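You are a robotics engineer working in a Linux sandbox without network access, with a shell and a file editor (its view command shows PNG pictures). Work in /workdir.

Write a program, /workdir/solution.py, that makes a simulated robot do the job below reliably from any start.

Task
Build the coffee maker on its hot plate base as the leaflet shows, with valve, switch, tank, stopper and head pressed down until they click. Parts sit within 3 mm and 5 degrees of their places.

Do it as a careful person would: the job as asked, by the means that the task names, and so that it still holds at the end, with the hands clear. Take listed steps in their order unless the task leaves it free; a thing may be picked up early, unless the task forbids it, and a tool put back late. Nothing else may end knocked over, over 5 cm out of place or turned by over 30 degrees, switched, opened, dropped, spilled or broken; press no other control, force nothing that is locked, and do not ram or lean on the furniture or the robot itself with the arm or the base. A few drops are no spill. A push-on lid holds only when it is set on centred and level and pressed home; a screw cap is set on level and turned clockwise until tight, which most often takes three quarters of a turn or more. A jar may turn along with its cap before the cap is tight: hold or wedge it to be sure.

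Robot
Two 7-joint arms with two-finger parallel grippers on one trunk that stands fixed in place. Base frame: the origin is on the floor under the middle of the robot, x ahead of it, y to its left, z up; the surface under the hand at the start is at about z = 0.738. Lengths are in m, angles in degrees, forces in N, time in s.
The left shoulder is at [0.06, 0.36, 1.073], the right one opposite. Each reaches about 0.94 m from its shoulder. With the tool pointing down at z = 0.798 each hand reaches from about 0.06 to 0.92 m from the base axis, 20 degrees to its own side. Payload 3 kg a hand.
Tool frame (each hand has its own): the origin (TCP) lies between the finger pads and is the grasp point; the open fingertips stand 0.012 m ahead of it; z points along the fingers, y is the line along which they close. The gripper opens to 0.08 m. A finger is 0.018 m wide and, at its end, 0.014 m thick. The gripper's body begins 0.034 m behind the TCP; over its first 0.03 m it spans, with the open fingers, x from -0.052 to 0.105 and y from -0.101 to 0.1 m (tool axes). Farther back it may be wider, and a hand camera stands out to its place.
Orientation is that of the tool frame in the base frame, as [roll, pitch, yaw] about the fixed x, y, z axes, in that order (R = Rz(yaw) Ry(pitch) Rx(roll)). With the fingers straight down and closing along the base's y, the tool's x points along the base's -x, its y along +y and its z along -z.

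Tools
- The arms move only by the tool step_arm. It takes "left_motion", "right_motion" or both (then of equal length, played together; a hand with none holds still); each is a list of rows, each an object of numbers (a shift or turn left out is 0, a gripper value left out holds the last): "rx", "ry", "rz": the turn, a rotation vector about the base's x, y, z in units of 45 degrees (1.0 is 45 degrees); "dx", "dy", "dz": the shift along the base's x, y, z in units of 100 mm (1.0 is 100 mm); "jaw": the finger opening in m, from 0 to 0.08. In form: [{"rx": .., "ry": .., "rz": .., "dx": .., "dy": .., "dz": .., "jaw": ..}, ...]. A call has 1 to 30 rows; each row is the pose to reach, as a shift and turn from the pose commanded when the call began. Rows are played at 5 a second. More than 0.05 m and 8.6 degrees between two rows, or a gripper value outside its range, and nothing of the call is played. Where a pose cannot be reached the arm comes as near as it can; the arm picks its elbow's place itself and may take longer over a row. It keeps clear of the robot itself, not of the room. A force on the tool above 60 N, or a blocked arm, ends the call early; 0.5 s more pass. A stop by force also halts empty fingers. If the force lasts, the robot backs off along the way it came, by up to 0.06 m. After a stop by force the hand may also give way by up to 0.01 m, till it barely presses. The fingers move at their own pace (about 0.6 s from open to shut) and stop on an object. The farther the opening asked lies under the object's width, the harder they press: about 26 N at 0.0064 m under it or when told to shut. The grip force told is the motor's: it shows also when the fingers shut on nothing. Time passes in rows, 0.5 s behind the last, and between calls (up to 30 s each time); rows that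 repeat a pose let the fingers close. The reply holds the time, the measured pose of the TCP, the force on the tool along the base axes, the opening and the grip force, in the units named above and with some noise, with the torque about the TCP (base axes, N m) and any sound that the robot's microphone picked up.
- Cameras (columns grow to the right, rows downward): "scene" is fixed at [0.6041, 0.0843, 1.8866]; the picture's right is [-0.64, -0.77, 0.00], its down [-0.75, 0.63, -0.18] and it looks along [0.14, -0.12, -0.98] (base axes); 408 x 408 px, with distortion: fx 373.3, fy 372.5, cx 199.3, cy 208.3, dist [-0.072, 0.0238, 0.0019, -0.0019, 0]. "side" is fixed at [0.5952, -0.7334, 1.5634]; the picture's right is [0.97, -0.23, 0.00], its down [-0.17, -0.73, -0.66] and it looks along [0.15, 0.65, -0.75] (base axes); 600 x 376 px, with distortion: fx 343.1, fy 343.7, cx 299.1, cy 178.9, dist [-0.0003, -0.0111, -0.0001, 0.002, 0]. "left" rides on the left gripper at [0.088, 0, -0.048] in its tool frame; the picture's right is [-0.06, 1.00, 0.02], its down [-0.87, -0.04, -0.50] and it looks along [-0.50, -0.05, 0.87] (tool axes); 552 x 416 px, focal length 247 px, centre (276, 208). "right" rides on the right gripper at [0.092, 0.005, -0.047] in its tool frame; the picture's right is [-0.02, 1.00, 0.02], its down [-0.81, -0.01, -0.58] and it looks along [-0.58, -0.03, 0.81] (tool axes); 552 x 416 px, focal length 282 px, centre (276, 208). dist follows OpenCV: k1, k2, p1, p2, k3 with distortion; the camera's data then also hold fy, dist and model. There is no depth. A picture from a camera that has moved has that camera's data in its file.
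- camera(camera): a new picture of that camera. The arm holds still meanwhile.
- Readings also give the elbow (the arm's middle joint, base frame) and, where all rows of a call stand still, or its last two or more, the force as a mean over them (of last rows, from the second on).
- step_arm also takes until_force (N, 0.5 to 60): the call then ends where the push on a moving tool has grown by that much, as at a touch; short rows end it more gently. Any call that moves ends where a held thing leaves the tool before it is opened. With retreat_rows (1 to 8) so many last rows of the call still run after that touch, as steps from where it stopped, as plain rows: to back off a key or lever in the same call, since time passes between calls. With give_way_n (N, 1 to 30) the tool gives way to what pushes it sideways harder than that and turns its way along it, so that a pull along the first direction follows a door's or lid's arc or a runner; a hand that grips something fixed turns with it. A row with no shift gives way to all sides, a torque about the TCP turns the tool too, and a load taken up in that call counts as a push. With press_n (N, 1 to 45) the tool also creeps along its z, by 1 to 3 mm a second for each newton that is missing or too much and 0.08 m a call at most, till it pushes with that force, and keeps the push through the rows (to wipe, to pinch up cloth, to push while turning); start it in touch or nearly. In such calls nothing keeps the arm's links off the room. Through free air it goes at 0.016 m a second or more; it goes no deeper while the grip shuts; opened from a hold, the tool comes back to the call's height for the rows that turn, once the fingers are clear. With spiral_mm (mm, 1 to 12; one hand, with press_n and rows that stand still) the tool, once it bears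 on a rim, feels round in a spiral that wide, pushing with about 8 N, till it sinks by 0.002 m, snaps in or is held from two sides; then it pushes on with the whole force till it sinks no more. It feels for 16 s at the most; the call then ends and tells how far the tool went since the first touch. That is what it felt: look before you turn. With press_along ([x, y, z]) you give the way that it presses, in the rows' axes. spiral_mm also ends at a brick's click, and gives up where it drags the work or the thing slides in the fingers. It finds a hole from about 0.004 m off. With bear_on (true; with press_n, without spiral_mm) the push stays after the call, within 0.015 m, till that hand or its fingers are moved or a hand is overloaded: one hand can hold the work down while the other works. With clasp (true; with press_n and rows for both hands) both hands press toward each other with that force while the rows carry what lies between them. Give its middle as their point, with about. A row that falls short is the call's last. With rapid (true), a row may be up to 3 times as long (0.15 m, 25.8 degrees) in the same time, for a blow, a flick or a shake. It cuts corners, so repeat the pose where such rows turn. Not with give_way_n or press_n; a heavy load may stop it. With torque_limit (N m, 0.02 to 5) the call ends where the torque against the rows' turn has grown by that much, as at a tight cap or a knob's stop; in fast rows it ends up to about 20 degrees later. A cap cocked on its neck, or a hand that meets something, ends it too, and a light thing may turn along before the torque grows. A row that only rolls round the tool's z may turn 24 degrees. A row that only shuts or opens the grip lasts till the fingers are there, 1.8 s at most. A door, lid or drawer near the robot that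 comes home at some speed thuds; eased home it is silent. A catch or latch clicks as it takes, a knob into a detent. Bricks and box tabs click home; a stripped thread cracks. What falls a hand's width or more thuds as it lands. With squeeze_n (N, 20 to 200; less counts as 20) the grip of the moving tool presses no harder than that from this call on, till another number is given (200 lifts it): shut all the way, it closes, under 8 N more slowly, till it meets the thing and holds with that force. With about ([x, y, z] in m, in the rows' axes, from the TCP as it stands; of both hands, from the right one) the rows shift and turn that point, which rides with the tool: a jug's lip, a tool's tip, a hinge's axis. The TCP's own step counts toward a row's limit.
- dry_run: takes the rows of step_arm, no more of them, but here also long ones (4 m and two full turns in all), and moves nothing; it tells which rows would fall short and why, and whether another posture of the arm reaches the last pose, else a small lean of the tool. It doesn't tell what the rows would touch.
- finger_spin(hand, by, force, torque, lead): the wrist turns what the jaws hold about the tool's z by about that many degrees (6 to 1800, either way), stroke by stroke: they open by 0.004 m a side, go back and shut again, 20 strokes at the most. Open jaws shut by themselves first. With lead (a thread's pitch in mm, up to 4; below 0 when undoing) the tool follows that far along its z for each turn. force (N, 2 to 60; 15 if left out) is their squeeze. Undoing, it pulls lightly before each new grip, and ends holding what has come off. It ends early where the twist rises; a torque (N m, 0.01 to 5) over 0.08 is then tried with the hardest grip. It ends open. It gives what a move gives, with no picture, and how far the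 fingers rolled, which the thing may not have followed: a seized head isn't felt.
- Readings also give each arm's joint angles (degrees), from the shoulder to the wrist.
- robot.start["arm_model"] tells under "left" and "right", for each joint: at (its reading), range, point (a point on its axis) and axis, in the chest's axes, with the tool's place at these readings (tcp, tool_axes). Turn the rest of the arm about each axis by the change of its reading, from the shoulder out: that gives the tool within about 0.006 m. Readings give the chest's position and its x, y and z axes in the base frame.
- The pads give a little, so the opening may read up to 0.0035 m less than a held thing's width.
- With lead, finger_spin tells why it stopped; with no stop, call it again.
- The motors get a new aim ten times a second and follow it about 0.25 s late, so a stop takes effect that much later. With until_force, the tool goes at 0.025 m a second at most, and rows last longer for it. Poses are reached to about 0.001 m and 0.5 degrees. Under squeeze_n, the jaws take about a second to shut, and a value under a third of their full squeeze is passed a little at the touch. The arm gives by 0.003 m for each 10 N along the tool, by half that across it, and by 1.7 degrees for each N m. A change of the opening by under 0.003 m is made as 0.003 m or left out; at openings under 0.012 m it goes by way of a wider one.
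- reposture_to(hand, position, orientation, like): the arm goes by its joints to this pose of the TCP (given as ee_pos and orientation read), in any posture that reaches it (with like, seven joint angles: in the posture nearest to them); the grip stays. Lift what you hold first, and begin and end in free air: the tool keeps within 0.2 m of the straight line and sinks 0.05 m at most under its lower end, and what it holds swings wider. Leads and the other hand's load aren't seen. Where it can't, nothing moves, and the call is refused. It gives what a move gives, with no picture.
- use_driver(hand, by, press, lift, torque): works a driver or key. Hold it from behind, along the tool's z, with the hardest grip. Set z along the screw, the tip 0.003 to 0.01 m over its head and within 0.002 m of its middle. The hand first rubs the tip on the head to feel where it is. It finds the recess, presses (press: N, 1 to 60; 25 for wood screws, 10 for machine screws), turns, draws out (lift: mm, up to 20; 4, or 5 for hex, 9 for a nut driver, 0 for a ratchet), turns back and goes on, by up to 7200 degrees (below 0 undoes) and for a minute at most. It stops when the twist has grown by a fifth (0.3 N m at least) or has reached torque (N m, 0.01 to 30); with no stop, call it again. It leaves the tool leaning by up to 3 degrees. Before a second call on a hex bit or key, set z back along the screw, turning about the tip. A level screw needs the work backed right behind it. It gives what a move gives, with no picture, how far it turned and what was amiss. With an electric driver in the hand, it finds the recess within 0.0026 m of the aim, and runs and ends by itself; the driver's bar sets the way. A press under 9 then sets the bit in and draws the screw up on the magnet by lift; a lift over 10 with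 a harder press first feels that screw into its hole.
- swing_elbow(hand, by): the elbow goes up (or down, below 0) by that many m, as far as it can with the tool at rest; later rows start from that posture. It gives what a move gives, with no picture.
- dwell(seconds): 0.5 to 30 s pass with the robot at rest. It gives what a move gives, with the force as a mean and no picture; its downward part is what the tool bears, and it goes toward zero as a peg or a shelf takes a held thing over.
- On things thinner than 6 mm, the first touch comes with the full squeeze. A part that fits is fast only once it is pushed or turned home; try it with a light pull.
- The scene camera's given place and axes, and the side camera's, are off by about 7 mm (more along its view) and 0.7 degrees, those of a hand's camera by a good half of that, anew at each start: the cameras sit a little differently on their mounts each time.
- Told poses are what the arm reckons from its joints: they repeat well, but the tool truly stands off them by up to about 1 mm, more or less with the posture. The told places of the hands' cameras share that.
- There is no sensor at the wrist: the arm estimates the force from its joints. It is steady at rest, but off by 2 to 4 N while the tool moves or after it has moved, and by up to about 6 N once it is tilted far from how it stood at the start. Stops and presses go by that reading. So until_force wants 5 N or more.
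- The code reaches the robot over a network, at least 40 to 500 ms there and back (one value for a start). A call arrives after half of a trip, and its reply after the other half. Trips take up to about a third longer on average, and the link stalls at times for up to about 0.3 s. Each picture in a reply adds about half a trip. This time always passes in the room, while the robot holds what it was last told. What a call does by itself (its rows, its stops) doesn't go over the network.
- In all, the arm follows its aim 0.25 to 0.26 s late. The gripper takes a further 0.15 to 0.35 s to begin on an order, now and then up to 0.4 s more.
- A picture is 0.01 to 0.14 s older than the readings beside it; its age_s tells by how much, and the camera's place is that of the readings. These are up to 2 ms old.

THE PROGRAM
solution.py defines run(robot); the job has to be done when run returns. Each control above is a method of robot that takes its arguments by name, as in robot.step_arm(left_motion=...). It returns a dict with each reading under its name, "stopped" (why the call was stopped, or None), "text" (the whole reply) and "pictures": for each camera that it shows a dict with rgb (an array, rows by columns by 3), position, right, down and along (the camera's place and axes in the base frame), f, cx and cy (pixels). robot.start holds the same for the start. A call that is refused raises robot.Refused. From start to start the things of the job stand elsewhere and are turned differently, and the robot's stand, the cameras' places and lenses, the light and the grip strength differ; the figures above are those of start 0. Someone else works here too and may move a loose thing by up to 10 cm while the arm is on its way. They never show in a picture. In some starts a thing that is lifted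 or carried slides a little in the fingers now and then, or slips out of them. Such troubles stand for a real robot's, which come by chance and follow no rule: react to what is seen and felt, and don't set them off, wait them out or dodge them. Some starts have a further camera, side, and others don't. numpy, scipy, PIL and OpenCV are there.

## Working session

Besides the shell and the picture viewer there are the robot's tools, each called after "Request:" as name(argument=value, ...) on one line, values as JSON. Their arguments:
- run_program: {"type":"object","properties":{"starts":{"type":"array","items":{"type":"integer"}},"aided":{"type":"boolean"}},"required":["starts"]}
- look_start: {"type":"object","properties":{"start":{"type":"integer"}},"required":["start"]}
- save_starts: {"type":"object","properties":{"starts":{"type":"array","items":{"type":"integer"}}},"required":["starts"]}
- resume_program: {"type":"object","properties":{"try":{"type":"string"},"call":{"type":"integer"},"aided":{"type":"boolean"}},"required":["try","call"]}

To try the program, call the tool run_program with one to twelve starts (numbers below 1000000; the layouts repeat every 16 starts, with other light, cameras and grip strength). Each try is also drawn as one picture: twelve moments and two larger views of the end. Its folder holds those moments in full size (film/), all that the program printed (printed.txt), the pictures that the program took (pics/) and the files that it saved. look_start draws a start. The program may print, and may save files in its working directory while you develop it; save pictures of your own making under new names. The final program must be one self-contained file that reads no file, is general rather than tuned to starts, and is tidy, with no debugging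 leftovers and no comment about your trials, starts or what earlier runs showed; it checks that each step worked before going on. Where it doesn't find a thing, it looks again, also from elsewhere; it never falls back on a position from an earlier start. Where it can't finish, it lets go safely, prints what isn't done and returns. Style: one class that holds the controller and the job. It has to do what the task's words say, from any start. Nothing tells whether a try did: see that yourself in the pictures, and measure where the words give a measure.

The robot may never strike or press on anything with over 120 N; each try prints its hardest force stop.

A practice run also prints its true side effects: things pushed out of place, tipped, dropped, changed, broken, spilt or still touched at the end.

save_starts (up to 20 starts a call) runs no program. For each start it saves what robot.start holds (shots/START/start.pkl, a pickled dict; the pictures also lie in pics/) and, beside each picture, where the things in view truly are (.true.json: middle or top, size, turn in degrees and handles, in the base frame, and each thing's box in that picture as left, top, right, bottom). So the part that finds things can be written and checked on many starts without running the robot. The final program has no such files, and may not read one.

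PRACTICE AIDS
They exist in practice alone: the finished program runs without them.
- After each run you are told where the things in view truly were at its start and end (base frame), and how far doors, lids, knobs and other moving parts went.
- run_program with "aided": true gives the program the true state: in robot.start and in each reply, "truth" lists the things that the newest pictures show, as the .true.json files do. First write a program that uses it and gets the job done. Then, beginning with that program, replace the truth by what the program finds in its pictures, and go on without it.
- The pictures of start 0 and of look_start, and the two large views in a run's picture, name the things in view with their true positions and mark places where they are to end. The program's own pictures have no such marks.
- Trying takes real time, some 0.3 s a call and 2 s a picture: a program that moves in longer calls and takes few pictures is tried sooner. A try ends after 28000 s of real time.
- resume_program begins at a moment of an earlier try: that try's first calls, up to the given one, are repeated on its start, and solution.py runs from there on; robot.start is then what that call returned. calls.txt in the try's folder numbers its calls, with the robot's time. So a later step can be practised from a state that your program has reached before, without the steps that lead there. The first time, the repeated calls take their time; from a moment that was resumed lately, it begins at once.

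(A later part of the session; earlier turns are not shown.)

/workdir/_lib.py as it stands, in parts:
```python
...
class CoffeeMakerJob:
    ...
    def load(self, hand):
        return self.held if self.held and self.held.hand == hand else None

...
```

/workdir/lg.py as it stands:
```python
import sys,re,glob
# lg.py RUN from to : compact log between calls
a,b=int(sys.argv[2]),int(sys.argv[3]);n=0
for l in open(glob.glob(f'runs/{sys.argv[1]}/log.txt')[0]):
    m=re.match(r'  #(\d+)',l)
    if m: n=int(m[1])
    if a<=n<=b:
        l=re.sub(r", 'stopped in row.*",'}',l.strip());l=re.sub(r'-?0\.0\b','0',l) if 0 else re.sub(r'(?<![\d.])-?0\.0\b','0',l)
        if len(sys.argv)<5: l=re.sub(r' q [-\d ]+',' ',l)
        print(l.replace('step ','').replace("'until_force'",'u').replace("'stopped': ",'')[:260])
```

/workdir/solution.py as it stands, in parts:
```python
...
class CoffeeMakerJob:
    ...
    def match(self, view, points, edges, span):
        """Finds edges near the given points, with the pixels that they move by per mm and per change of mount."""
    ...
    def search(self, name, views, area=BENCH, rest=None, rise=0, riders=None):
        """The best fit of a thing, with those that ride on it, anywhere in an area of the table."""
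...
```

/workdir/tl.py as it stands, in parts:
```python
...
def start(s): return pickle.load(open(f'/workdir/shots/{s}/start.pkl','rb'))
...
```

```bash
cd /workdir && ls runs/067_start235 && sed -n 1,130p runs/067_start235/calls.txt | awk '{printf "%s:%s:%s | ", $1,$2,substr($4,1,4)}'
```

```text
calls.txt
film
film.png
pics
printed.txt
solution.py
```

```bash
cd /workdir && cat dev/probe.py; echo ----; cat dev/log.py; python3 - <<'E'
import json,glob
f=glob.glob('shots/0/pics/*scene*.true.json')[0]
T=json.load(open(f))
T=T if isinstance(T,list) else T.get('things',T)
for t in T:
    if 'valve' in str(t.get('name')): print(t)
E
for s in 067_start235 067_start236 068_start240 068_start241 068_start244 068_start245; do tail -1 runs/$s/calls.txt; done
```

```text
def run(robot):
    s = robot.start
    print({k: v for k, v in s.items() if k not in ('pictures', 'text', 'arm_model', 'truth') and not k.startswith(('left', 'chest')) and 'joint' not in k and 'elbow' not in k})
----
import pickle,time,traceback
np.set_printoptions(precision=2,suppress=True,linewidth=200)
LONG=dict(base='hot plate base',tube='riser tube',jug='steel jug',cone='filter cone',mesh='mesh filter',arm='spray arm',cover='top cover',valve='inlet valve',switch='rocker switch',tank='water tank',stopper='jug stopper',head='brew head')
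def f1(v): return '['+' '.join('%.1f'%a for a in np.ravel(v))+']'
class Logged(CoffeeMakerJob):
    def __init__(s,robot):
        s.n=0;s.out=open('log.txt','w');s.full=open('texts.txt','w');s.truth={t['name']:t for t in robot.start.get('truth',[])};s.t0=time.process_time();s.states={}
        robot.start.setdefault('arm_model',{h:{'point':[[.06,.36*g,0]]} for h,g in SIDES.items()})
        super().__init__(robot);s.resumed='RESUME' in globals()
        if s.resumed:
            import base64,zlib
            s.n=RESUME[0];vars(s).update({k:pickle.loads(v) for k,v in pickle.loads(zlib.decompress(base64.b64decode(RESUME[1]))).items()});s.set_scale(s.scale)
            if s.held and not hasattr(s.held,'sag'): s.held.sag=75*(s.held.name=='arm')
    def log(s,*a): print(*a,file=s.out,flush=True)
    def six(s,p): return f1(np.r_[p[:3,3],s.rotation(p)])
    def call(s,control,**a):
        s.states[s.n]={k:pickle.dumps(v) for k,v in vars(s).items() if k in('poses','mounts','scale','table','built','held','brackets','aims','lost','room','clicked','tinge')}
        s.states[s.n]['reply']=pickle.dumps({k:v for k,v in s.reply.items() if k!='pictures'})
        s.states['backdrop']=s.backdrop
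        r=super().call(control,**a);s.n+=1
        print(s.n,control,r['text'],file=s.full,flush=True)
        for t in r.get('truth',[]): s.truth[t['name']]=t
        h=a.get('hand') or ('left' if 'left_motion' in a else 'right')
        extra={k:v for k,v in r.items() if not k.startswith(('left','right','chest')) and k not in('text','time','pictures','truth') and v}
        if 'stopped' in extra: extra['stopped']=extra['stopped'].split('): ',1)[-1].replace('the force on the tool changed by as much as was asked','TOUCH').split('; the commanded')[0]
        if control=='camera': s.log('  #%d cam'%s.n,a['camera'],extra or '')
        elif control=='dry_run': s.log('  #%d dry'%s.n,extra)
        else:
            rows=a.get(h+'_motion',[{}])
            s.log('  #%d'%s.n,control[:4],h[0],len(rows),f1([rows[-1].get(k,0)*100 for k in('dx','dy','dz')]),{k:v for k,v in a.items() if 'motion' not in k and control=='step_arm'} or '','->',f1(s.tool(h)[:3,3]),'F',f1(s.force(h)),'w%.1f'%s.width(h),'g%.0f'%r[h+'_finger_force'],'q',*[int(q) for q in r[h+'_joint angles'][2:]],extra or '')
        return r
    def dump(s): pickle.dump(s.states,open('states.pkl','wb'))
    def true_pose(s,n):
        t=s.truth[LONG[n]];c=s.models[n].centre
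        return s.shift(*np.array(t['centre'])*1000)@s.turn(z=t['yaw'])@s.shift(*-c)
{'name': 'inlet valve', 'centre': [0.646, 0.185, 0.757], 'size': [0.014, 0.014, 0.032], 'yaw': -94.0, 'tilt': 0, 'foot_top_z': [0.741, 0.773]}
387 708.6 s reposture_to
435 816.2 s reposture_to
450 910.5 s reposture_to
492 906.8 s reposture_to
456 916.8 s reposture_to
449 797.4 s reposture_to
```

```bash
cd /workdir && cat > dev/probe2.py <<'E'
def run(robot):
    s = robot.start
    print({k: v for k, v in s.items() if k in ('heard', 'stopped', 'left_ee_pos', 'left_wrist_force', 'left_mean force', 'left_width')})
    seen = {}
    for cam in ('scene', 'left', 'right'):
        for t in robot.camera(camera=cam).get('truth', []):
            seen[t['name']] = t
    for n in ('hot plate base', 'inlet valve', 'rocker switch'):
        print(seen.get(n))
E
cp dev/probe2.py solution.py
```

```text
(no output)
```

Request:
resume_program(try="067_start235", call=94, aided=true)

```text
start 235: the program ran to its end; ended at 200 s after 3 calls; force stops 0; side effects: cm valve is still touched; picture: runs/069_start235/film.png
truly, at the start (base frame, m): hot plate base middle [0.742, 0.035, 0.762], turned -80.0 degrees; riser tube middle [0.871, 0.014, 0.847], turned -92.0 degrees; steel jug middle [0.808, -0.172, 0.789], turned -113.0 degrees; filter cone middle [0.588, -0.397, 0.771], turned -115.0 degrees; mesh filter middle [0.771, -0.354, 0.769], turned -109.0 degrees; spray arm middle [0.588, -0.121, 0.75], turned -89.0 degrees; top cover middle [0.664, 0.398, 0.755], turned -86.0 degrees; inlet valve middle [0.623, 0.213, 0.762], turned -92.0 degrees; rocker switch middle [0.717, -0.11, 0.756], turned -79.0 degrees; water tank middle [0.734, 0.223, 0.821], turned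 -106.0 degrees; jug stopper middle [0.677, -0.192, 0.753], turned -78.0 degrees; brew head middle [0.888, 0.368, 0.766], turned -73.0 degrees
truly, at the end (base frame, m): hot plate base middle [0.742, 0.035, 0.762], turned -80.0 degrees; riser tube middle [0.871, 0.014, 0.847], turned -92.0 degrees; steel jug middle [0.808, -0.172, 0.789], turned -113.0 degrees; filter cone middle [0.588, -0.397, 0.771], turned -115.0 degrees; mesh filter middle [0.771, -0.354, 0.769], turned -109.0 degrees; spray arm middle [0.588, -0.121, 0.75], turned -89.0 degrees; top cover middle [0.664, 0.398, 0.755], turned -86.0 degrees; inlet valve middle [0.695, 0.096, 0.777], turned -37.0 degrees; rocker switch middle [0.701, -0.059, 0.774], turned -80.0 degrees; water tank middle [0.734, 0.223, 0.821], turned -106.0 degrees; jug stopper middle [0.677, -0.192, 0.753], turned -78.0 degrees; brew head middle [0.888, 0.368, 0.766], turned -73.0 degrees; leaflet middle [1.042, -0.195, 0.866], turned -113.0 degrees
{'stopped': None, 'left_ee_pos': [0.4699, 0.4201, 1.1118], 'left_wrist_force': [1.7, 0.6, 0.5], 'left_mean force': [1.77, 0.57, 0.51], 'left_width': 0.0799, 'heard': 'snap'}
{'name': 'hot plate base', 'centre': [0.742, 0.035, 0.762], 'size': [0.215, 0.149, 0.041], 'yaw': -80.0, 'tilt': 0, 'foot_top_z': [0.742, 0.783]}
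{'name': 'inlet valve', 'centre': [0.695, 0.096, 0.777], 'size': [0.015, 0.015, 0.034], 'yaw': -37.0, 'tilt': 1, 'foot_top_z': [0.76, 0.794]}
{'name': 'rocker switch', 'centre': [0.701, -0.059, 0.774], 'size': [0.024, 0.018, 0.029], 'yaw': -80.0, 'tilt': 0, 'foot_top_z': [0.76, 0.789]}
```

Request:
resume_program(try="067_start235", call=102, aided=true)

```text
start 235: the program ran to its end; ended at 213 s after 3 calls; force stops 0; side effects: none; picture: runs/070_start235/film.png
truly, at the start (base frame, m): hot plate base middle [0.742, 0.035, 0.762], turned -80.0 degrees; riser tube middle [0.871, 0.014, 0.847], turned -92.0 degrees; steel jug middle [0.808, -0.172, 0.789], turned -113.0 degrees; filter cone middle [0.588, -0.397, 0.771], turned -115.0 degrees; mesh filter middle [0.771, -0.354, 0.769], turned -109.0 degrees; spray arm middle [0.588, -0.121, 0.75], turned -89.0 degrees; top cover middle [0.664, 0.398, 0.755], turned -86.0 degrees; inlet valve middle [0.623, 0.213, 0.762], turned -92.0 degrees; rocker switch middle [0.717, -0.11, 0.756], turned -79.0 degrees; water tank middle [0.734, 0.223, 0.821], turned -106.0 degrees; jug stopper middle [0.677, -0.192, 0.753], turned -78.0 degrees; brew head middle [0.888, 0.368, 0.766], turned -73.0 degrees
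truly, at the end (base frame, m): hot plate base middle [0.742, 0.035, 0.762], turned -80.0 degrees; riser tube middle [0.871, 0.014, 0.847], turned -92.0 degrees; steel jug middle [0.808, -0.172, 0.789], turned -113.0 degrees; filter cone middle [0.588, -0.397, 0.771], turned -115.0 degrees; mesh filter middle [0.771, -0.354, 0.769], turned -109.0 degrees; spray arm middle [0.588, -0.121, 0.75], turned -89.0 degrees; top cover middle [0.664, 0.398, 0.755], turned -86.0 degrees; inlet valve middle [0.694, 0.096, 0.779], turned -37.0 degrees; rocker switch middle [0.701, -0.059, 0.774], turned -80.0 degrees; water tank middle [0.734, 0.223, 0.821], turned -106.0 degrees; jug stopper middle [0.677, -0.192, 0.753], turned -78.0 degrees; brew head middle [0.888, 0.368, 0.766], turned -73.0 degrees; leaflet middle [1.042, -0.195, 0.866], turned -113.0 degrees
{'stopped': None, 'left_ee_pos': [0.4701, 0.4202, 1.1116], 'left_wrist_force': [2.4, 1.6, 0.2], 'left_width': 0.0799}
{'name': 'hot plate base', 'centre': [0.742, 0.035, 0.762], 'size': [0.215, 0.149, 0.041], 'yaw': -80.0, 'tilt': 0, 'foot_top_z': [0.742, 0.783]}
{'name': 'inlet valve', 'centre': [0.694, 0.096, 0.779], 'size': [0.015, 0.015, 0.034], 'yaw': -37.0, 'tilt': 0, 'foot_top_z': [0.762, 0.796]}
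{'name': 'rocker switch', 'centre': [0.701, -0.059, 0.774], 'size': [0.024, 0.018, 0.029], 'yaw': -80.0, 'tilt': 0, 'foot_top_z': [0.76, 0.789]}
```

```bash
cd /workdir; cat > dev/probe2.py <<'E'
def run(robot):
    s = robot.start
    print({k: v for k, v in s.items() if k in ('heard', 'stopped', 'right_ee_pos', 'right_orientation', 'right_mean force', 'right_width')})
    for t in robot.camera(camera='right').get('truth', []):
        if t['name'] == 'inlet valve': print(t)
E
cp dev/probe2.py solution.py; grep -h -o "'heard': '[^']*'" runs/0[3-6]*/log.txt | sort | uniq -c
```

```text
    198 'heard': 'snap'
     13 'heard': 'thud'
      1 'heard': 'thud, thud'
      1 'heard': 'thud, thud, thud, thud'
```

Request:
resume_program(try="067_start235", call=95, aided=true)

```text
start 235: the program ran to its end; ended at 201 s after 1 calls; force stops 0; side effects: cm valve is still touched; picture: runs/071_start235/film.png
truly, at the start (base frame, m): hot plate base middle [0.742, 0.035, 0.762], turned -80.0 degrees; riser tube middle [0.871, 0.014, 0.847], turned -92.0 degrees; steel jug middle [0.808, -0.172, 0.789], turned -113.0 degrees; filter cone middle [0.588, -0.397, 0.771], turned -115.0 degrees; mesh filter middle [0.771, -0.354, 0.769], turned -109.0 degrees; spray arm middle [0.588, -0.121, 0.75], turned -89.0 degrees; top cover middle [0.664, 0.398, 0.755], turned -86.0 degrees; inlet valve middle [0.623, 0.213, 0.762], turned -92.0 degrees; rocker switch middle [0.717, -0.11, 0.756], turned -79.0 degrees; water tank middle [0.734, 0.223, 0.821], turned -106.0 degrees; jug stopper middle [0.677, -0.192, 0.753], turned -78.0 degrees; brew head middle [0.888, 0.368, 0.766], turned -73.0 degrees
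truly, at the end (base frame, m): hot plate base middle [0.742, 0.035, 0.762], turned -80.0 degrees; riser tube middle [0.871, 0.014, 0.847], turned -92.0 degrees; steel jug middle [0.808, -0.172, 0.789], turned -113.0 degrees; filter cone middle [0.588, -0.397, 0.771], turned -115.0 degrees; mesh filter middle [0.771, -0.354, 0.769], turned -109.0 degrees; spray arm middle [0.588, -0.121, 0.75], turned -89.0 degrees; top cover middle [0.664, 0.398, 0.755], turned -86.0 degrees; inlet valve middle [0.694, 0.096, 0.777], turned -37.0 degrees; water tank middle [0.734, 0.223, 0.821], turned -106.0 degrees; jug stopper middle [0.677, -0.192, 0.753], turned -78.0 degrees; brew head middle [0.888, 0.368, 0.766], turned -73.0 degrees; leaflet middle [1.042, -0.195, 0.866], turned -113.0 degrees
{'stopped': None, 'right_ee_pos': [0.6943, 0.0951, 0.791], 'right_orientation': [179.8, 19.8, -125.1], 'right_width': 0.0139}
{'name': 'inlet valve', 'centre': [0.694, 0.096, 0.777], 'size': [0.015, 0.015, 0.034], 'yaw': -37.0, 'tilt': 0, 'foot_top_z': [0.76, 0.794]}
```

Request:
resume_program(try="067_start235", call=96, aided=true)

```text
start 235: the program ran to its end; ended at 203 s after 1 calls; force stops 0; side effects: cm valve is still touched; picture: runs/072_start235/film.png
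truly, at the start (base frame, m): hot plate base middle [0.742, 0.035, 0.762], turned -80.0 degrees; riser tube middle [0.871, 0.014, 0.847], turned -92.0 degrees; steel jug middle [0.808, -0.172, 0.789], turned -113.0 degrees; filter cone middle [0.588, -0.397, 0.771], turned -115.0 degrees; mesh filter middle [0.771, -0.354, 0.769], turned -109.0 degrees; spray arm middle [0.588, -0.121, 0.75], turned -89.0 degrees; top cover middle [0.664, 0.398, 0.755], turned -86.0 degrees; inlet valve middle [0.623, 0.213, 0.762], turned -92.0 degrees; rocker switch middle [0.717, -0.11, 0.756], turned -79.0 degrees; water tank middle [0.734, 0.223, 0.821], turned -106.0 degrees; jug stopper middle [0.677, -0.192, 0.753], turned -78.0 degrees; brew head middle [0.888, 0.368, 0.766], turned -73.0 degrees
truly, at the end (base frame, m): hot plate base middle [0.742, 0.035, 0.762], turned -80.0 degrees; riser tube middle [0.871, 0.014, 0.847], turned -92.0 degrees; steel jug middle [0.808, -0.172, 0.789], turned -113.0 degrees; filter cone middle [0.588, -0.397, 0.771], turned -115.0 degrees; mesh filter middle [0.771, -0.354, 0.769], turned -109.0 degrees; spray arm middle [0.588, -0.121, 0.75], turned -89.0 degrees; top cover middle [0.664, 0.398, 0.755], turned -86.0 degrees; inlet valve middle [0.694, 0.096, 0.779], turned -37.0 degrees; water tank middle [0.734, 0.223, 0.821], turned -106.0 degrees; jug stopper middle [0.677, -0.192, 0.753], turned -78.0 degrees; brew head middle [0.888, 0.368, 0.766], turned -73.0 degrees; leaflet middle [1.042, -0.195, 0.866], turned -113.0 degrees
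{'stopped': None, 'right_ee_pos': [0.6943, 0.0951, 0.7928], 'right_orientation': [179.8, 19.8, -125.1], 'right_width': 0.0139}
{'name': 'inlet valve', 'centre': [0.694, 0.096, 0.779], 'size': [0.015, 0.015, 0.034], 'yaw': -37.0, 'tilt': 0, 'foot_top_z': [0.762, 0.796]}
```

Request:
resume_program(try="067_start235", call=97, aided=true)

```text
start 235: the program ran to its end; ended at 205 s after 1 calls; force stops 0; side effects: the hand isn't clear of cm base; picture: runs/073_start235/film.png
truly, at the start (base frame, m): hot plate base middle [0.742, 0.035, 0.762], turned -80.0 degrees; riser tube middle [0.871, 0.014, 0.847], turned -92.0 degrees; steel jug middle [0.808, -0.172, 0.789], turned -113.0 degrees; filter cone middle [0.588, -0.397, 0.771], turned -115.0 degrees; mesh filter middle [0.771, -0.354, 0.769], turned -109.0 degrees; spray arm middle [0.588, -0.121, 0.75], turned -89.0 degrees; top cover middle [0.664, 0.398, 0.755], turned -86.0 degrees; inlet valve middle [0.623, 0.213, 0.762], turned -92.0 degrees; rocker switch middle [0.717, -0.11, 0.756], turned -79.0 degrees; water tank middle [0.734, 0.223, 0.821], turned -106.0 degrees; jug stopper middle [0.677, -0.192, 0.753], turned -78.0 degrees; brew head middle [0.888, 0.368, 0.766], turned -73.0 degrees
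truly, at the end (base frame, m): hot plate base middle [0.742, 0.035, 0.762], turned -80.0 degrees; riser tube middle [0.871, 0.014, 0.847], turned -92.0 degrees; steel jug middle [0.808, -0.172, 0.789], turned -113.0 degrees; filter cone middle [0.588, -0.397, 0.771], turned -115.0 degrees; mesh filter middle [0.771, -0.354, 0.769], turned -109.0 degrees; spray arm middle [0.588, -0.121, 0.75], turned -89.0 degrees; top cover middle [0.664, 0.398, 0.755], turned -86.0 degrees; inlet valve middle [0.694, 0.096, 0.779], turned -37.0 degrees; water tank middle [0.734, 0.223, 0.821], turned -106.0 degrees; jug stopper middle [0.677, -0.192, 0.753], turned -78.0 degrees; brew head middle [0.888, 0.368, 0.766], turned -73.0 degrees; leaflet middle [1.042, -0.195, 0.866], turned -113.0 degrees
{'stopped': None, 'right_ee_pos': [0.6941, 0.095, 0.7928], 'right_orientation': [179.8, 19.8, -125.1], 'right_mean force': [-0.34, -3.33, 1.14], 'right_width': 0.0238}
{'name': 'inlet valve', 'centre': [0.694, 0.096, 0.779], 'size': [0.015, 0.015, 0.034], 'yaw': -37.0, 'tilt': 0, 'foot_top_z': [0.762, 0.796]}
```

```bash
cd /workdir && cp good_34fe238f.py solution.py
cat > t53.py <<'E'
import re,glob,sys
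import numpy as np
pat=re.compile(r'#(\d+) step (\w) (\d+) \[([^\]]*)\] (.*?)-> \[([^\]]*)\] F \[([^\]]*)\] w([\d.]+)')
out={}
for f in sorted(glob.glob('runs/0[45]*/log.txt')):
    L=open(f).read().splitlines();name=None
    for i,l in enumerate(L):
        m=re.match(r'> \d+ pick (\w+)',l)
        if m:name=m[1]
        if "'snap'" in l:
            R=[pat.search(x) for x in L[i-1:i+8]];R=[r for r in R if r][:5]
            if len(R)<5 or 'snap' not in R[1].string: continue
            z=[float(r[6].split()[2]) for r in R];F=[float(r[7].split()[2]) for r in R];c=[float(r[4].split()[2]) for r in R]
            rv=next((x for x in L[i:] if ' review ' in x),'');t=re.search(r'true \[([^\]]*)\]',rv)
            out.setdefault(name,[]).append((f[5:17],F[0],F[1],z[1]-z[0],c[2],z[2]-z[1],F[2],c[3],z[3]-z[2],F[3],z[4]-z[3],F[4],float(t[1].split()[2]) if t else np.nan))
for n in sys.argv[1:]:
    print(n,'Fbefore Fsnap dzsnap | ease cmd dz F | rise cmd dz F | open dz F | true')
    for r in out[n][-22:]: print(r[0],'%5.0f %4.0f %5.1f | %4.1f %4.1f %5.1f | %4.1f %4.1f %5.1f | %4.1f %5.1f | %4.1f'%r[1:])
for n,v in out.items():
    a=np.array([r[1:] for r in v]);print(n,len(v),'median',np.nanmedian(a,0).round(1),'true max',np.nanmax(a[:,-1]))
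E
python3 t53.py valve switch
```

```text
valve Fbefore Fsnap dzsnap | ease cmd dz F | rise cmd dz F | open dz F | true
042_start209    17   18  -3.1 | 11.5  0.3  -2.8 |  1.5  1.1  -4.0 |  0.4  -1.9 |  0.8
044_start210    16   23  -2.2 | 10.6  0.0   2.4 |  1.2  0.1   0.8 |  1.1   1.5 |  0.2
045_start160    12   16  -2.9 | 10.0  0.0  -1.0 |  1.2  0.0  -3.9 |  1.1  -2.4 | -0.9
045_start166    10   11  -3.6 |  6.2  0.0   1.5 |  1.2  0.2  -0.7 |  1.2  -0.2 |  0.7
049_start162    42   39  -4.0 | 23.5  0.3   2.0 | 50.0 49.1  -0.9 | 35.9  -1.3 |  0.2
049_start163    31    2  -3.9 |  0.0 -0.2   1.5 | 50.0 49.9  -1.7 | 45.9  -2.3 |  0.1
049_start169     5   10  -2.3 |  7.5  0.2  -0.2 |  1.4  1.7  -1.2 |  1.1   0.6 |  0.1
049_start171    34   36  -4.1 | 23.6  0.0   2.9 |  1.2  0.1  -1.8 |  1.0  -0.4 |  0.3
049_start172    27   33  -1.5 | 19.2  0.0   2.0 |  1.2  0.0  -1.0 |  1.5   0.2 |  0.3
049_start173    12    2  -3.6 |  0.0  0.0   1.6 |  1.2  0.0  -2.3 |  0.9  -1.3 |  0.9
049_start175    18   18  -4.6 |  9.0 -0.1   5.1 |  1.2  0.0   2.4 |  0.0   1.3 | -0.9
050_start162    41   -0  -2.9 |  0.0 -0.6   2.3 | 50.0 49.7  -1.3 | 35.0  -0.4 |  0.2
050_start175    21   22  -4.2 | 13.5  0.1   2.4 |  1.3  0.0  -0.5 |  1.3   1.8 | -0.9
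059_start100    25   28  -1.6 | 17.2  0.0   2.6 |  1.2  0.0  -0.4 |  1.1   1.2 |  0.3
059_start101    10   10  -4.9 |  5.1  0.0   1.1 |  1.2  0.0  -1.9 |  0.9  -0.8 |  0.2
059_start101    10    8  -4.4 |  5.4  0.0   0.7 |  1.2  0.1  -1.6 |  1.0  -0.2 |  0.1
059_start101     6    8  -3.9 |  5.7  0.0  -1.9 |  1.2  0.0  -4.5 |  0.9  -2.0 |  1.3
059_start103    16   18  -4.7 |  8.7 -0.1   0.7 |  1.2  0.0  -2.0 |  1.4  -0.5 | -0.6
059_start104    20   21  -4.5 | 13.3  0.0   1.9 |  1.2  0.0  -2.5 |  0.6  -0.5 |  0.1
059_start108    25   31  -1.3 | 14.5  0.0   0.5 |  1.2  0.3  -0.8 |  0.5  -0.1 |  0.4
059_start109     8   11  -3.2 |  6.5  0.0   0.0 |  1.2  0.1  -2.8 |  1.3  -1.2 |  0.6
059_start172    28   36  -0.3 | 20.4  0.0   2.3 |  1.2  0.0  -0.2 |  0.9   1.4 |  1.3
switch Fbefore Fsnap dzsnap | ease cmd dz F | rise cmd dz F | open dz F | true
042_start209     9   16  -1.1 |  8.7  0.0   0.1 |  1.2  0.4  -1.8 |  1.0  -1.4 |  0.7
045_start160    11   19  -0.6 |  8.9  0.0   1.2 |  1.2  0.2  -1.5 |  1.0  -0.3 |  0.0
045_start166     9   18  -1.2 |  8.4  0.0   4.3 |  1.2  0.0  -0.3 |  0.2  -0.4 |  0.7
049_start169    37   44  -1.1 | 23.3  0.0   1.9 |  1.2  0.0  -2.4 |  1.2  -1.4 | -0.0
049_start171    16   23  -0.9 | 13.7  0.0  -0.6 |  1.2  0.0  -3.0 |  1.1  -2.2 |  0.3
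049_start172    34   41  -1.0 | 23.4  0.0   2.1 |  1.2  0.0  -2.5 |  1.1  -1.1 |  0.4
049_start173    18   27  -0.9 | 13.6  0.0   3.0 |  1.2  0.2  -1.4 |  0.3  -0.2 |  0.8
049_start175    28   34  -1.0 | 18.5  0.0   3.7 |  1.2  0.0  -1.1 |  0.9  -0.7 | -0.0
050_start169    37   44  -1.2 | 23.2  0.0   3.7 |  1.2  0.2  -0.7 |  0.2   0.2 | -0.1
050_start175    33   42  -0.5 | 23.9  0.0   1.0 |  1.2  0.4  -1.1 |  0.8  -0.5 | -0.0
059_start100    10   18  -1.0 |  8.7  0.0   1.4 |  1.2  0.0  -1.2 |  1.1   0.4 |  0.4
059_start101     9   17  -1.1 |  8.7  0.0   0.8 |  1.2  0.0  -2.1 |  1.0  -0.1 |  1.1
059_start101    17   23  -1.2 | 13.3  0.1   2.4 |  1.3  0.0   0.0 |  1.0  -0.4 |  0.1
059_start103    18   25  -1.2 | 13.3  0.0   2.9 |  1.2  0.0   1.2 |  0.8   1.4 |  0.5
059_start104     9   18  -1.1 |  8.5  0.0   2.9 |  1.2  0.4  -1.7 |  0.1  -0.4 |  1.0
059_start108    26   33  -1.2 | 18.4  0.0   3.8 |  1.2  0.2  -0.3 |  0.1   0.9 |  0.4
059_start109     9   18  -1.0 |  8.6  0.0   3.0 |  1.2  0.0  -2.0 |  0.8  -1.0 |  0.6
059_start172    41   45  -0.9 | 27.3  0.0   2.9 |  1.2  0.2  -1.5 |  1.1  -0.1 |  0.3
059_start218    10   18  -0.9 |  8.8  0.0   1.8 |  1.2  0.2  -1.0 |  0.9   0.1 |  0.6
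switch 19 median [16.7 23.  -1.  13.3  0.   2.4  1.2  0.  -1.4  0.9 -0.4  0.4] true max 1.1
valve 22 median [17.8 17.9 -3.6  9.5  0.   1.6  1.2  0.  -1.5  1.1 -0.4  0.2] true max 1.3
tank 24 median [15.9 23.8 -0.8 13.5  0.1  0.6  1.3  0.2 -1.9  1.  -1.2  0.4] true max 1.3
stopper 19 median [16.8 22.5 -0.9 13.5  0.1  1.1  1.3  0.1 -1.5  1.  -0.7 -0.2] true max 0.3
head 22 median [14.9 20.8 -0.9 13.5  0.   0.2  1.2  0.  -2.1  0.9 -0.6  0.4] true max 1.5
```

```bash
cd /workdir && python3 t53.py tank stopper head | awk 'NF>14 && ($2<12 || $11>0.6) || /Fbefore/' ; cat > dev/probe3.py <<'E'
def run(robot):
    h = 'right' if robot.start['right_finger_force'] > robot.start['left_finger_force'] else 'left'
    def go(dz):
        r = robot.step_arm(**{h + '_motion': [{'dz': dz / 100}] * 4})
        print('%.1f/%.1f%s' % (r[h + '_ee_pos'][2] * 1000, r[h + '_mean force'][2], ' ' + r['heard'].upper() if r.get('heard') else ''), end=' ')
        return r
    n = 0
    for _ in range(14):
        n += 1
        if go(-1).get('heard'): break
    print('\nup')
    for _ in range(2 * n + 4): go(0.5)
    print('\ndown')
    for _ in range(14):
        if go(-1).get('heard'): break
E
cp dev/probe3.py solution.py
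```

```text
tank Fbefore Fsnap dzsnap | ease cmd dz F | rise cmd dz F | open dz F | true
045_start161    -2   -2 -30.7 |  0.0  0.0  -2.5 |  1.2  0.5  -5.8 |  1.5  -2.2 |  0.4
049_start163     6   12  -0.7 |  8.7  0.0  -0.6 |  1.2  0.5  -3.7 |  0.2  -1.9 |  0.6
049_start171     5   13  -0.6 |  8.9  0.1   0.0 |  1.3  0.0  -3.2 |  1.0  -1.5 |  0.2
049_start172    37   43  -1.2 | 27.4  1.1   4.2 | 50.0 48.6  -1.4 | 90.4   1.0 |  1.3
049_start173     7   14  -0.7 |  8.7  0.0   0.2 |  1.2  0.2  -2.2 |  0.0  -0.9 | -0.1
049_start175     8   14  -1.0 |  8.5  0.0   2.0 |  1.2  0.0   0.5 |  1.3   0.7 |  0.1
059_start101    32   39  -0.9 | 23.3  0.3   2.0 | 50.0 49.0  -2.0 | 70.6  -1.4 |  0.3
059_start101    29   34  -0.9 | 23.4  0.5   0.8 | 50.0 49.1  -0.6 | 83.1  -1.1 |  0.5
059_start101     6   15  -0.8 |  8.7  0.0   0.0 |  1.2  0.2  -2.3 |  0.1  -1.4 |  0.3
059_start104     9   14  -0.9 |  8.7  0.1   0.8 |  1.3  0.0  -1.8 |  1.0  -0.6 |  0.5
059_start107     7   14  -0.7 |  8.7  0.0   0.3 |  1.2  0.0  -2.7 |  1.0  -1.8 |  0.8
059_start109    34   42  -1.5 | 22.1  1.4   4.2 | 50.0 47.9   1.1 | 67.3   1.2 |  1.0
059_start172    35   40  -0.9 | 27.4  1.1   4.3 | 50.0 48.9  -0.1 | 89.9   1.9 |  1.2
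stopper Fbefore Fsnap dzsnap | ease cmd dz F | rise cmd dz F | open dz F | true
044_start210     8   14  -0.8 |  8.8  0.1   0.5 |  1.3  0.2  -1.5 |  1.1  -0.6 |  0.0
045_start160    10   17  -0.9 |  8.7  0.0   2.4 |  1.2  0.2  -0.1 |  1.0   0.3 | -0.6
045_start161     7   12  -1.0 |  8.6  0.1  -0.4 |  1.3  0.0  -2.6 |  1.1  -1.6 | -0.3
049_start163     8   16  -1.1 |  8.6  0.1   0.1 |  1.3  0.1  -2.5 |  1.0  -1.3 | -0.5
049_start172     7   14  -1.2 |  8.6  0.1   2.5 |  1.3  0.1  -1.4 |  0.5  -0.4 | -0.1
049_start173     7   14  -0.9 |  8.7  0.1   0.4 |  1.3  0.0  -2.2 |  0.9  -0.8 | -0.6
049_start175     9   16  -1.1 |  8.6  0.0   2.5 |  1.2  0.2  -0.5 |  1.0  -0.7 | -0.2
head Fbefore Fsnap dzsnap | ease cmd dz F | rise cmd dz F | open dz F | true
044_start210     9   16  -0.8 |  8.4  0.3   4.2 |  1.5  0.1   1.4 |  1.2   0.3 |  0.2
045_start166     9   16  -0.9 |  8.7  0.1   1.8 |  1.3  0.0  -1.1 |  0.9  -0.5 |  0.7
049_start162     8   15  -1.1 |  8.0  0.1   1.1 |  1.3  0.0  -1.5 |  0.6  -0.4 |  0.4
049_start171     6   13  -0.6 |  8.8  0.0  -0.1 |  1.2  0.0  -1.9 |  0.9  -1.4 |  0.4
059_start100     7   14  -1.3 |  8.5  0.0  -0.6 |  1.2  0.1  -1.9 |  0.7  -0.7 |  0.8
059_start101     8   14  -0.9 |  8.8  0.0   0.3 |  1.2  0.0  -1.3 |  1.1  -0.6 |  0.7
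059_start101     8   14  -0.8 |  8.7  0.1   1.9 |  1.3  0.0   0.4 |  1.0  -0.0 | -0.2
059_start109     6   14  -0.2 |  8.7  0.0   0.4 |  1.2  0.0  -2.4 |  1.0  -0.6 |  1.1
059_start172     5   11  -0.8 |  9.0  0.0  -0.1 |  1.2  0.0  -2.9 |  0.8  -1.3 |  1.5
```

Request:
resume_program(try="067_start235", call=96)

```text
start 235: the program ran to its end; ended at 289 s after 60 calls; force stops 0; side effects: cm valve is still touched; picture: runs/074_start235/film.png
truly, at the start (base frame, m): hot plate base middle [0.742, 0.035, 0.762], turned -80.0 degrees; riser tube middle [0.871, 0.014, 0.847], turned -92.0 degrees; steel jug middle [0.808, -0.172, 0.789], turned -113.0 degrees; filter cone middle [0.588, -0.397, 0.771], turned -115.0 degrees; mesh filter middle [0.771, -0.354, 0.769], turned -109.0 degrees; spray arm middle [0.588, -0.121, 0.75], turned -89.0 degrees; top cover middle [0.664, 0.398, 0.755], turned -86.0 degrees; inlet valve middle [0.623, 0.213, 0.762], turned -92.0 degrees; rocker switch middle [0.717, -0.11, 0.756], turned -79.0 degrees; water tank middle [0.734, 0.223, 0.821], turned -106.0 degrees; jug stopper middle [0.677, -0.192, 0.753], turned -78.0 degrees; brew head middle [0.888, 0.368, 0.766], turned -73.0 degrees
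truly, at the end (base frame, m): hot plate base middle [0.742, 0.035, 0.762], turned -80.0 degrees; riser tube middle [0.871, 0.014, 0.847], turned -92.0 degrees; steel jug middle [0.808, -0.172, 0.789], turned -113.0 degrees; filter cone middle [0.588, -0.397, 0.771], turned -115.0 degrees; mesh filter middle [0.771, -0.354, 0.769], turned -109.0 degrees; spray arm middle [0.588, -0.121, 0.75], turned -89.0 degrees; top cover middle [0.664, 0.398, 0.755], turned -86.0 degrees; inlet valve middle [0.695, 0.096, 0.777], turned -38.0 degrees; water tank middle [0.734, 0.223, 0.821], turned -106.0 degrees; jug stopper middle [0.677, -0.192, 0.753], turned -78.0 degrees; brew head middle [0.888, 0.368, 0.766], turned -73.0 degrees; leaflet middle [1.042, -0.195, 0.866], turned -113.0 degrees
792.8/-2.1 792.8/2.0 792.6/4.8 792.6/5.2 791.2/5.2 790.7/6.1 790.7/8.4 790.7/9.9 790.7/11.6 790.7/13.3 790.7/14.9 790.7/16.6 790.7/18.1 790.7/19.8 
up
790.7/18.4 790.7/18.4 790.7/16.8 790.7/16.8 790.7/15.1 790.7/15.1 790.7/13.5 790.7/13.5 790.7/11.9 790.7/11.8 790.7/10.2 790.7/10.2 790.7/8.5 790.7/8.6 790.7/6.9 790.7/6.9 790.7/5.2 790.7/5.2 790.7/3.9 790.7/3.9 790.7/1.9 790.7/1.4 790.7/-0.9 790.7/-1.7 791.4/-2.8 791.5/-2.8 792.2/-2.8 793.1/-2.6 793.1/-2.5 794.0/-2.5 796.9/1.0 796.8/4.0 
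down
796.4/4.7 796.5/5.3 795.9/6.2 795.1/7.7 794.9/8.4 792.0/5.1 791.1/4.7 790.8/5.8 790.8/7.8 790.8/9.4 790.8/11.0 790.8/12.7 790.8/14.4 790.8/16.0
```

```bash
cd /workdir; for r in 045_start161 059_start172; do echo $r; grep -n -B1 -A3 "'snap'" runs/$r/log.txt | grep "#" | sed 's/ q .*[0-9] / /' | cut -c1-130 | grep -A0 snap; grep " pick " runs/$r/log.txt | cut -c1-30 | tr '\n' ';'; done
cat > dev/probe3.py <<'E'
def run(robot):
    h = 'right' if robot.start['right_finger_force'] > robot.start['left_finger_force'] else 'left'
    def go(dz):
        r = robot.step_arm(**{h + '_motion': [{'dz': dz / 100}] * 4})
        print('%.1f/%.1f%s' % (r[h + '_ee_pos'][2] * 1000, r[h + '_mean force'][2], ' ' + r['heard'].upper() if r.get('heard') else ''), end=' ')
        return r
    def truth():
        T = {t['name']: t for c in ('scene', h) for t in robot.camera(camera=c)['truth']}
        print('\n', {n[-7:]: T[n]['foot_top_z'] for n in ('steel jug', 'jug stopper', 'water tank', 'brew head') if n in T})
    truth()
    for _ in range(7): go(1)
    truth()
    for _ in range(12): go(-1)
    truth()
E
cp dev/probe3.py solution.py
```

```text
045_start161
325:  #197 step r 7 [-0.6 -0.4 -5.0]  -> [713.8 112.9 885.2] F [-1.8 0.3 12.5] w22.0 g22 {'heard': 'snap'}
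--
411:  #248 step l 7 [-0.6 0.3 -5.0]  -> [692.7 173.0 944.0] F [1.9 0.9 21.4] w6.7 g22 {'heard': 'snap'}
> 32 pick switch left 7 [-0.0 ;> 61 pick valve left 10 [0.0 0;> 90 pick tube left 3 [0.0 0.0;> 116 pick tank left 3 [0.0 37;> 148 pick jug right 7 [-17.6 ;> 176 pick stopper right 7 [-0;> 226 pick head left 4 [-22.9 ;> 281 pick cone right 5 [10.7 ;> 308 pick mesh right 2 [0.0 0;> 328 pick mesh left 7 [0.0 0.;> 356 pick arm left 4 [-31.5 0;> 383 pick cover left 3 [0.0 0;059_start172
100:  #69 step l 7 [-1.1 0.7 -3.9]  -> [672.5 -52.9 782.1] F [-4.4 2.6 45.3] w11.9 g54 {'heard': 'snap'}
--
158:  #104 step l 7 [-0.9 0.5 -5.0]  -> [725.6 94.4 780.1] F [-4.0 1.9 35.6] w13.6 g54 {'heard': 'snap'}
--
335:  #216 step l 7 [-0.6 0.3 -5.0]  -> [760.9 86.5 935.3] F [-1.5 0.7 40.3] w51.6 g0 {'heard': 'snap'}
--
454:  #282 step r 7 [-0.7 -0.3 -5.0]  -> [737.8 -20.3 881.0] F [0.3 0.0 6.7] w22.6 g55 {'heard': 'snap'}
--
510:  #313 step l 7 [-0.4 0.3 -5.0]  -> [753.0 44.4 950.0] F [3.3 -3.1 11.1] w6.7 g59 {'heard': 'snap'}
> 42 pick switch left 8 [0.5 0;> 77 pick valve left 11 [0.0 0;> 112 pick tube left 6 [0.0 0.;> 138 pick tank left 6 [0.0 30;> 160 pick tank left 4 [0.0 -3;> 222 pick jug right 2 [52.9 0;> 252 pick stopper right 4 [-0;> 262 pick stopper right 4 [-0;> 290 pick head left 10 [-23.7;> 327 pick cone right 4 [21.9 ;> 354 pick mesh right 5 [0.0 0;> 380 pick arm left 5 [-32.6 0;> 411 pick cover left 4 [0.0 0;> 429 pick cover left 4 [0.0 0;
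```

```bash
cd /workdir && python3 lg.py 045_start161 192 200 | cut -c1-150; python3 lg.py 045_start161 152 158 | cut -c1-150; ls -d runs/059* runs/045*
```

```text
#192 r 3 [-0.2 0.2 -4.0] {u: 8} -> [713.3 113.5 900.7] F [-1.0 0.3 0.1] w22.0 g22 
#193 r 3 [0.4 -0.3 -2.2] {u: 8} -> [714.3 112.3 898.6] F [-1.1 1.1 -1.1] w22.0 g22 
#194 r 3 [-0.3 0.5 -2.5] {u: 8} -> [714.1 113.0 895.9] F [0.4 1.6 -1.1] w22.0 g22 
over [0.3 0.2 9.9 0.1 -0.4 0] true [-0.4 -0.8 9.7 0 0]
#195 r 12 [0 0 -17.9] {u: 6} -> [714.2 113.3 886.5] F [-0.7 0 0.4] w22.0 g22 {'TOUCH'}
down [0 0.4 0.5 0.1 -0.3 0] true [-0.4 -0.8 0.7 0 0]
#196 r 7 [-0.6 -0.4 -5.0]  -> [713.6 112.6 886.2] F [-0.9 0.4 6.8] w22.0 g22 
#197 r 7 [-0.6 -0.4 -5.0]  -> [713.8 112.9 885.2] F [-1.8 0.3 12.5] w22.0 g22 {'heard': 'snap'}
#198 r 5 [1.2 0.8 8.6]  -> [713.8 112.9 885.3] F [-0.4 0.6 -0.4] w22.0 g22 
#199 r 3 [0 0 1.3]  -> [713.8 113.0 885.3] F [-0.5 0.5 -2.6] w22.0 g22 
#200 r 3 [0 0 0]  -> [713.8 113.0 886.4] F [0 0.8 -1.6] w32.0 g0 
#152 cam right
sight_part jug 0.80 197 [-0.5 0.1 0 0 0 0.3]
sight_part jug 0.85 197 [-0.1 0 0 0 0 0.2]
#153 r 6 [-0.2 0.3 -32.0]  -> [759.6 -4.2 860.0] F [0.7 1.4 -1.1] w14.2 g0 
#154 cam right
sight_part jug 0.87 298 [0.2 -0.3 0 0 0 -0.5]
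sight_part jug 0.86 492 [0 0.1 0 0 0 0.1]
#155 r 3 [-0.1 0 -4.0]  -> [759.2 -4.5 855.9] F [1.1 1.0 -1.1] w14.2 g0 
#156 r 8 [0 0 -21.5] {u: 8} -> [759.5 -4.4 834.6] F [-0.9 0.7 0.7] w14.2 g0 
#157 r 3 [-0.1 0.3 -2.5] {u: 8} -> [758.8 -3.5 831.9] F [-0.4 0.7 1.1] w14.2 g0 
#158 r 3 [0 0 0] {'squeeze_n': 20} -> [758.9 -3.5 832.3] F [0.1 1.0 1.1] w5.9 g22 
runs/045_start160
runs/045_start161
runs/045_start166
runs/059_start1003
runs/059_start1010
runs/059_start1011
runs/059_start1012
runs/059_start1014
runs/059_start1038
runs/059_start1043
runs/059_start1073
runs/059_start1086
runs/059_start1098
runs/059_start172
runs/059_start218
```

Request:
resume_program(try="045_start161", call=198, aided=true)

```text
start 161: the program ran to its end; ended at 423 s after 25 calls; force stops 0; side effects: cm stopper is still touched; picture: runs/075_start161/film.png
truly, at the start (base frame, m): hot plate base middle [0.701, 0.149, 0.76], turned -69.0 degrees; riser tube middle [0.877, 0.175, 0.842], turned -82.0 degrees; steel jug middle [0.801, -0.027, 0.786], turned -68.0 degrees; filter cone middle [0.817, -0.235, 0.768], turned -110.0 degrees; mesh filter middle [0.697, -0.259, 0.766], turned -92.0 degrees; spray arm middle [0.624, -0.059, 0.748], turned -78.0 degrees; top cover middle [0.618, 0.512, 0.753], turned -56.0 degrees; inlet valve middle [0.597, 0.327, 0.759], turned -82.0 degrees; rocker switch middle [0.696, -0.015, 0.754], turned -73.0 degrees; water tank middle [0.756, 0.354, 0.817], turned -77.0 degrees; jug stopper middle [0.717, -0.13, 0.752], turned -88.0 degrees; brew head middle [0.828, 0.538, 0.763], turned -90.0 degrees
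truly, at the end (base frame, m): hot plate base middle [0.701, 0.149, 0.76], turned -69.0 degrees; riser tube middle [0.678, 0.211, 0.856], turned -135.0 degrees; steel jug middle [0.721, 0.095, 0.821], turned -68.0 degrees; filter cone middle [0.817, -0.235, 0.768], turned -110.0 degrees; mesh filter middle [0.697, -0.259, 0.766], turned -92.0 degrees; spray arm middle [0.624, -0.059, 0.748], turned -78.0 degrees; top cover middle [0.618, 0.512, 0.753], turned -56.0 degrees; inlet valve middle [0.645, 0.199, 0.774], turned -61.0 degrees; rocker switch middle [0.679, 0.053, 0.772], turned -69.0 degrees; water tank middle [0.678, 0.211, 0.85], turned -69.0 degrees; jug stopper middle [0.714, 0.113, 0.871], turned 39.0 degrees; brew head middle [0.828, 0.538, 0.763], turned -90.0 degrees; leaflet middle [1.026, -0.15, 0.872], turned -79.0 degrees

 {'eel jug': [0.776, 0.867], 'stopper': [0.859, 0.882], 'er tank': [0.773, 0.926], 'ew head': [0.74, 0.786]}
885.4/-2.4 886.6/-3.4 887.6/-3.8 887.5/-3.9 889.1/-3.1 890.2/-3.4 891.3/-3.7 
 {'eel jug': [0.781, 0.873], 'stopper': [0.865, 0.888], 'er tank': [0.773, 0.926], 'ew head': [0.74, 0.786]}
890.3/-3.7 889.6/-3.1 888.7/-3.1 887.0/-2.9 886.6/-2.8 885.5/-2.1 885.4/-0.6 885.3/2.3 885.2/3.9 885.3/4.6 885.1/5.3 885.2/6.7 
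 {'eel jug': [0.776, 0.867], 'stopper': [0.859, 0.882], 'er tank': [0.773, 0.926], 'ew head': [0.74, 0.786]}
```

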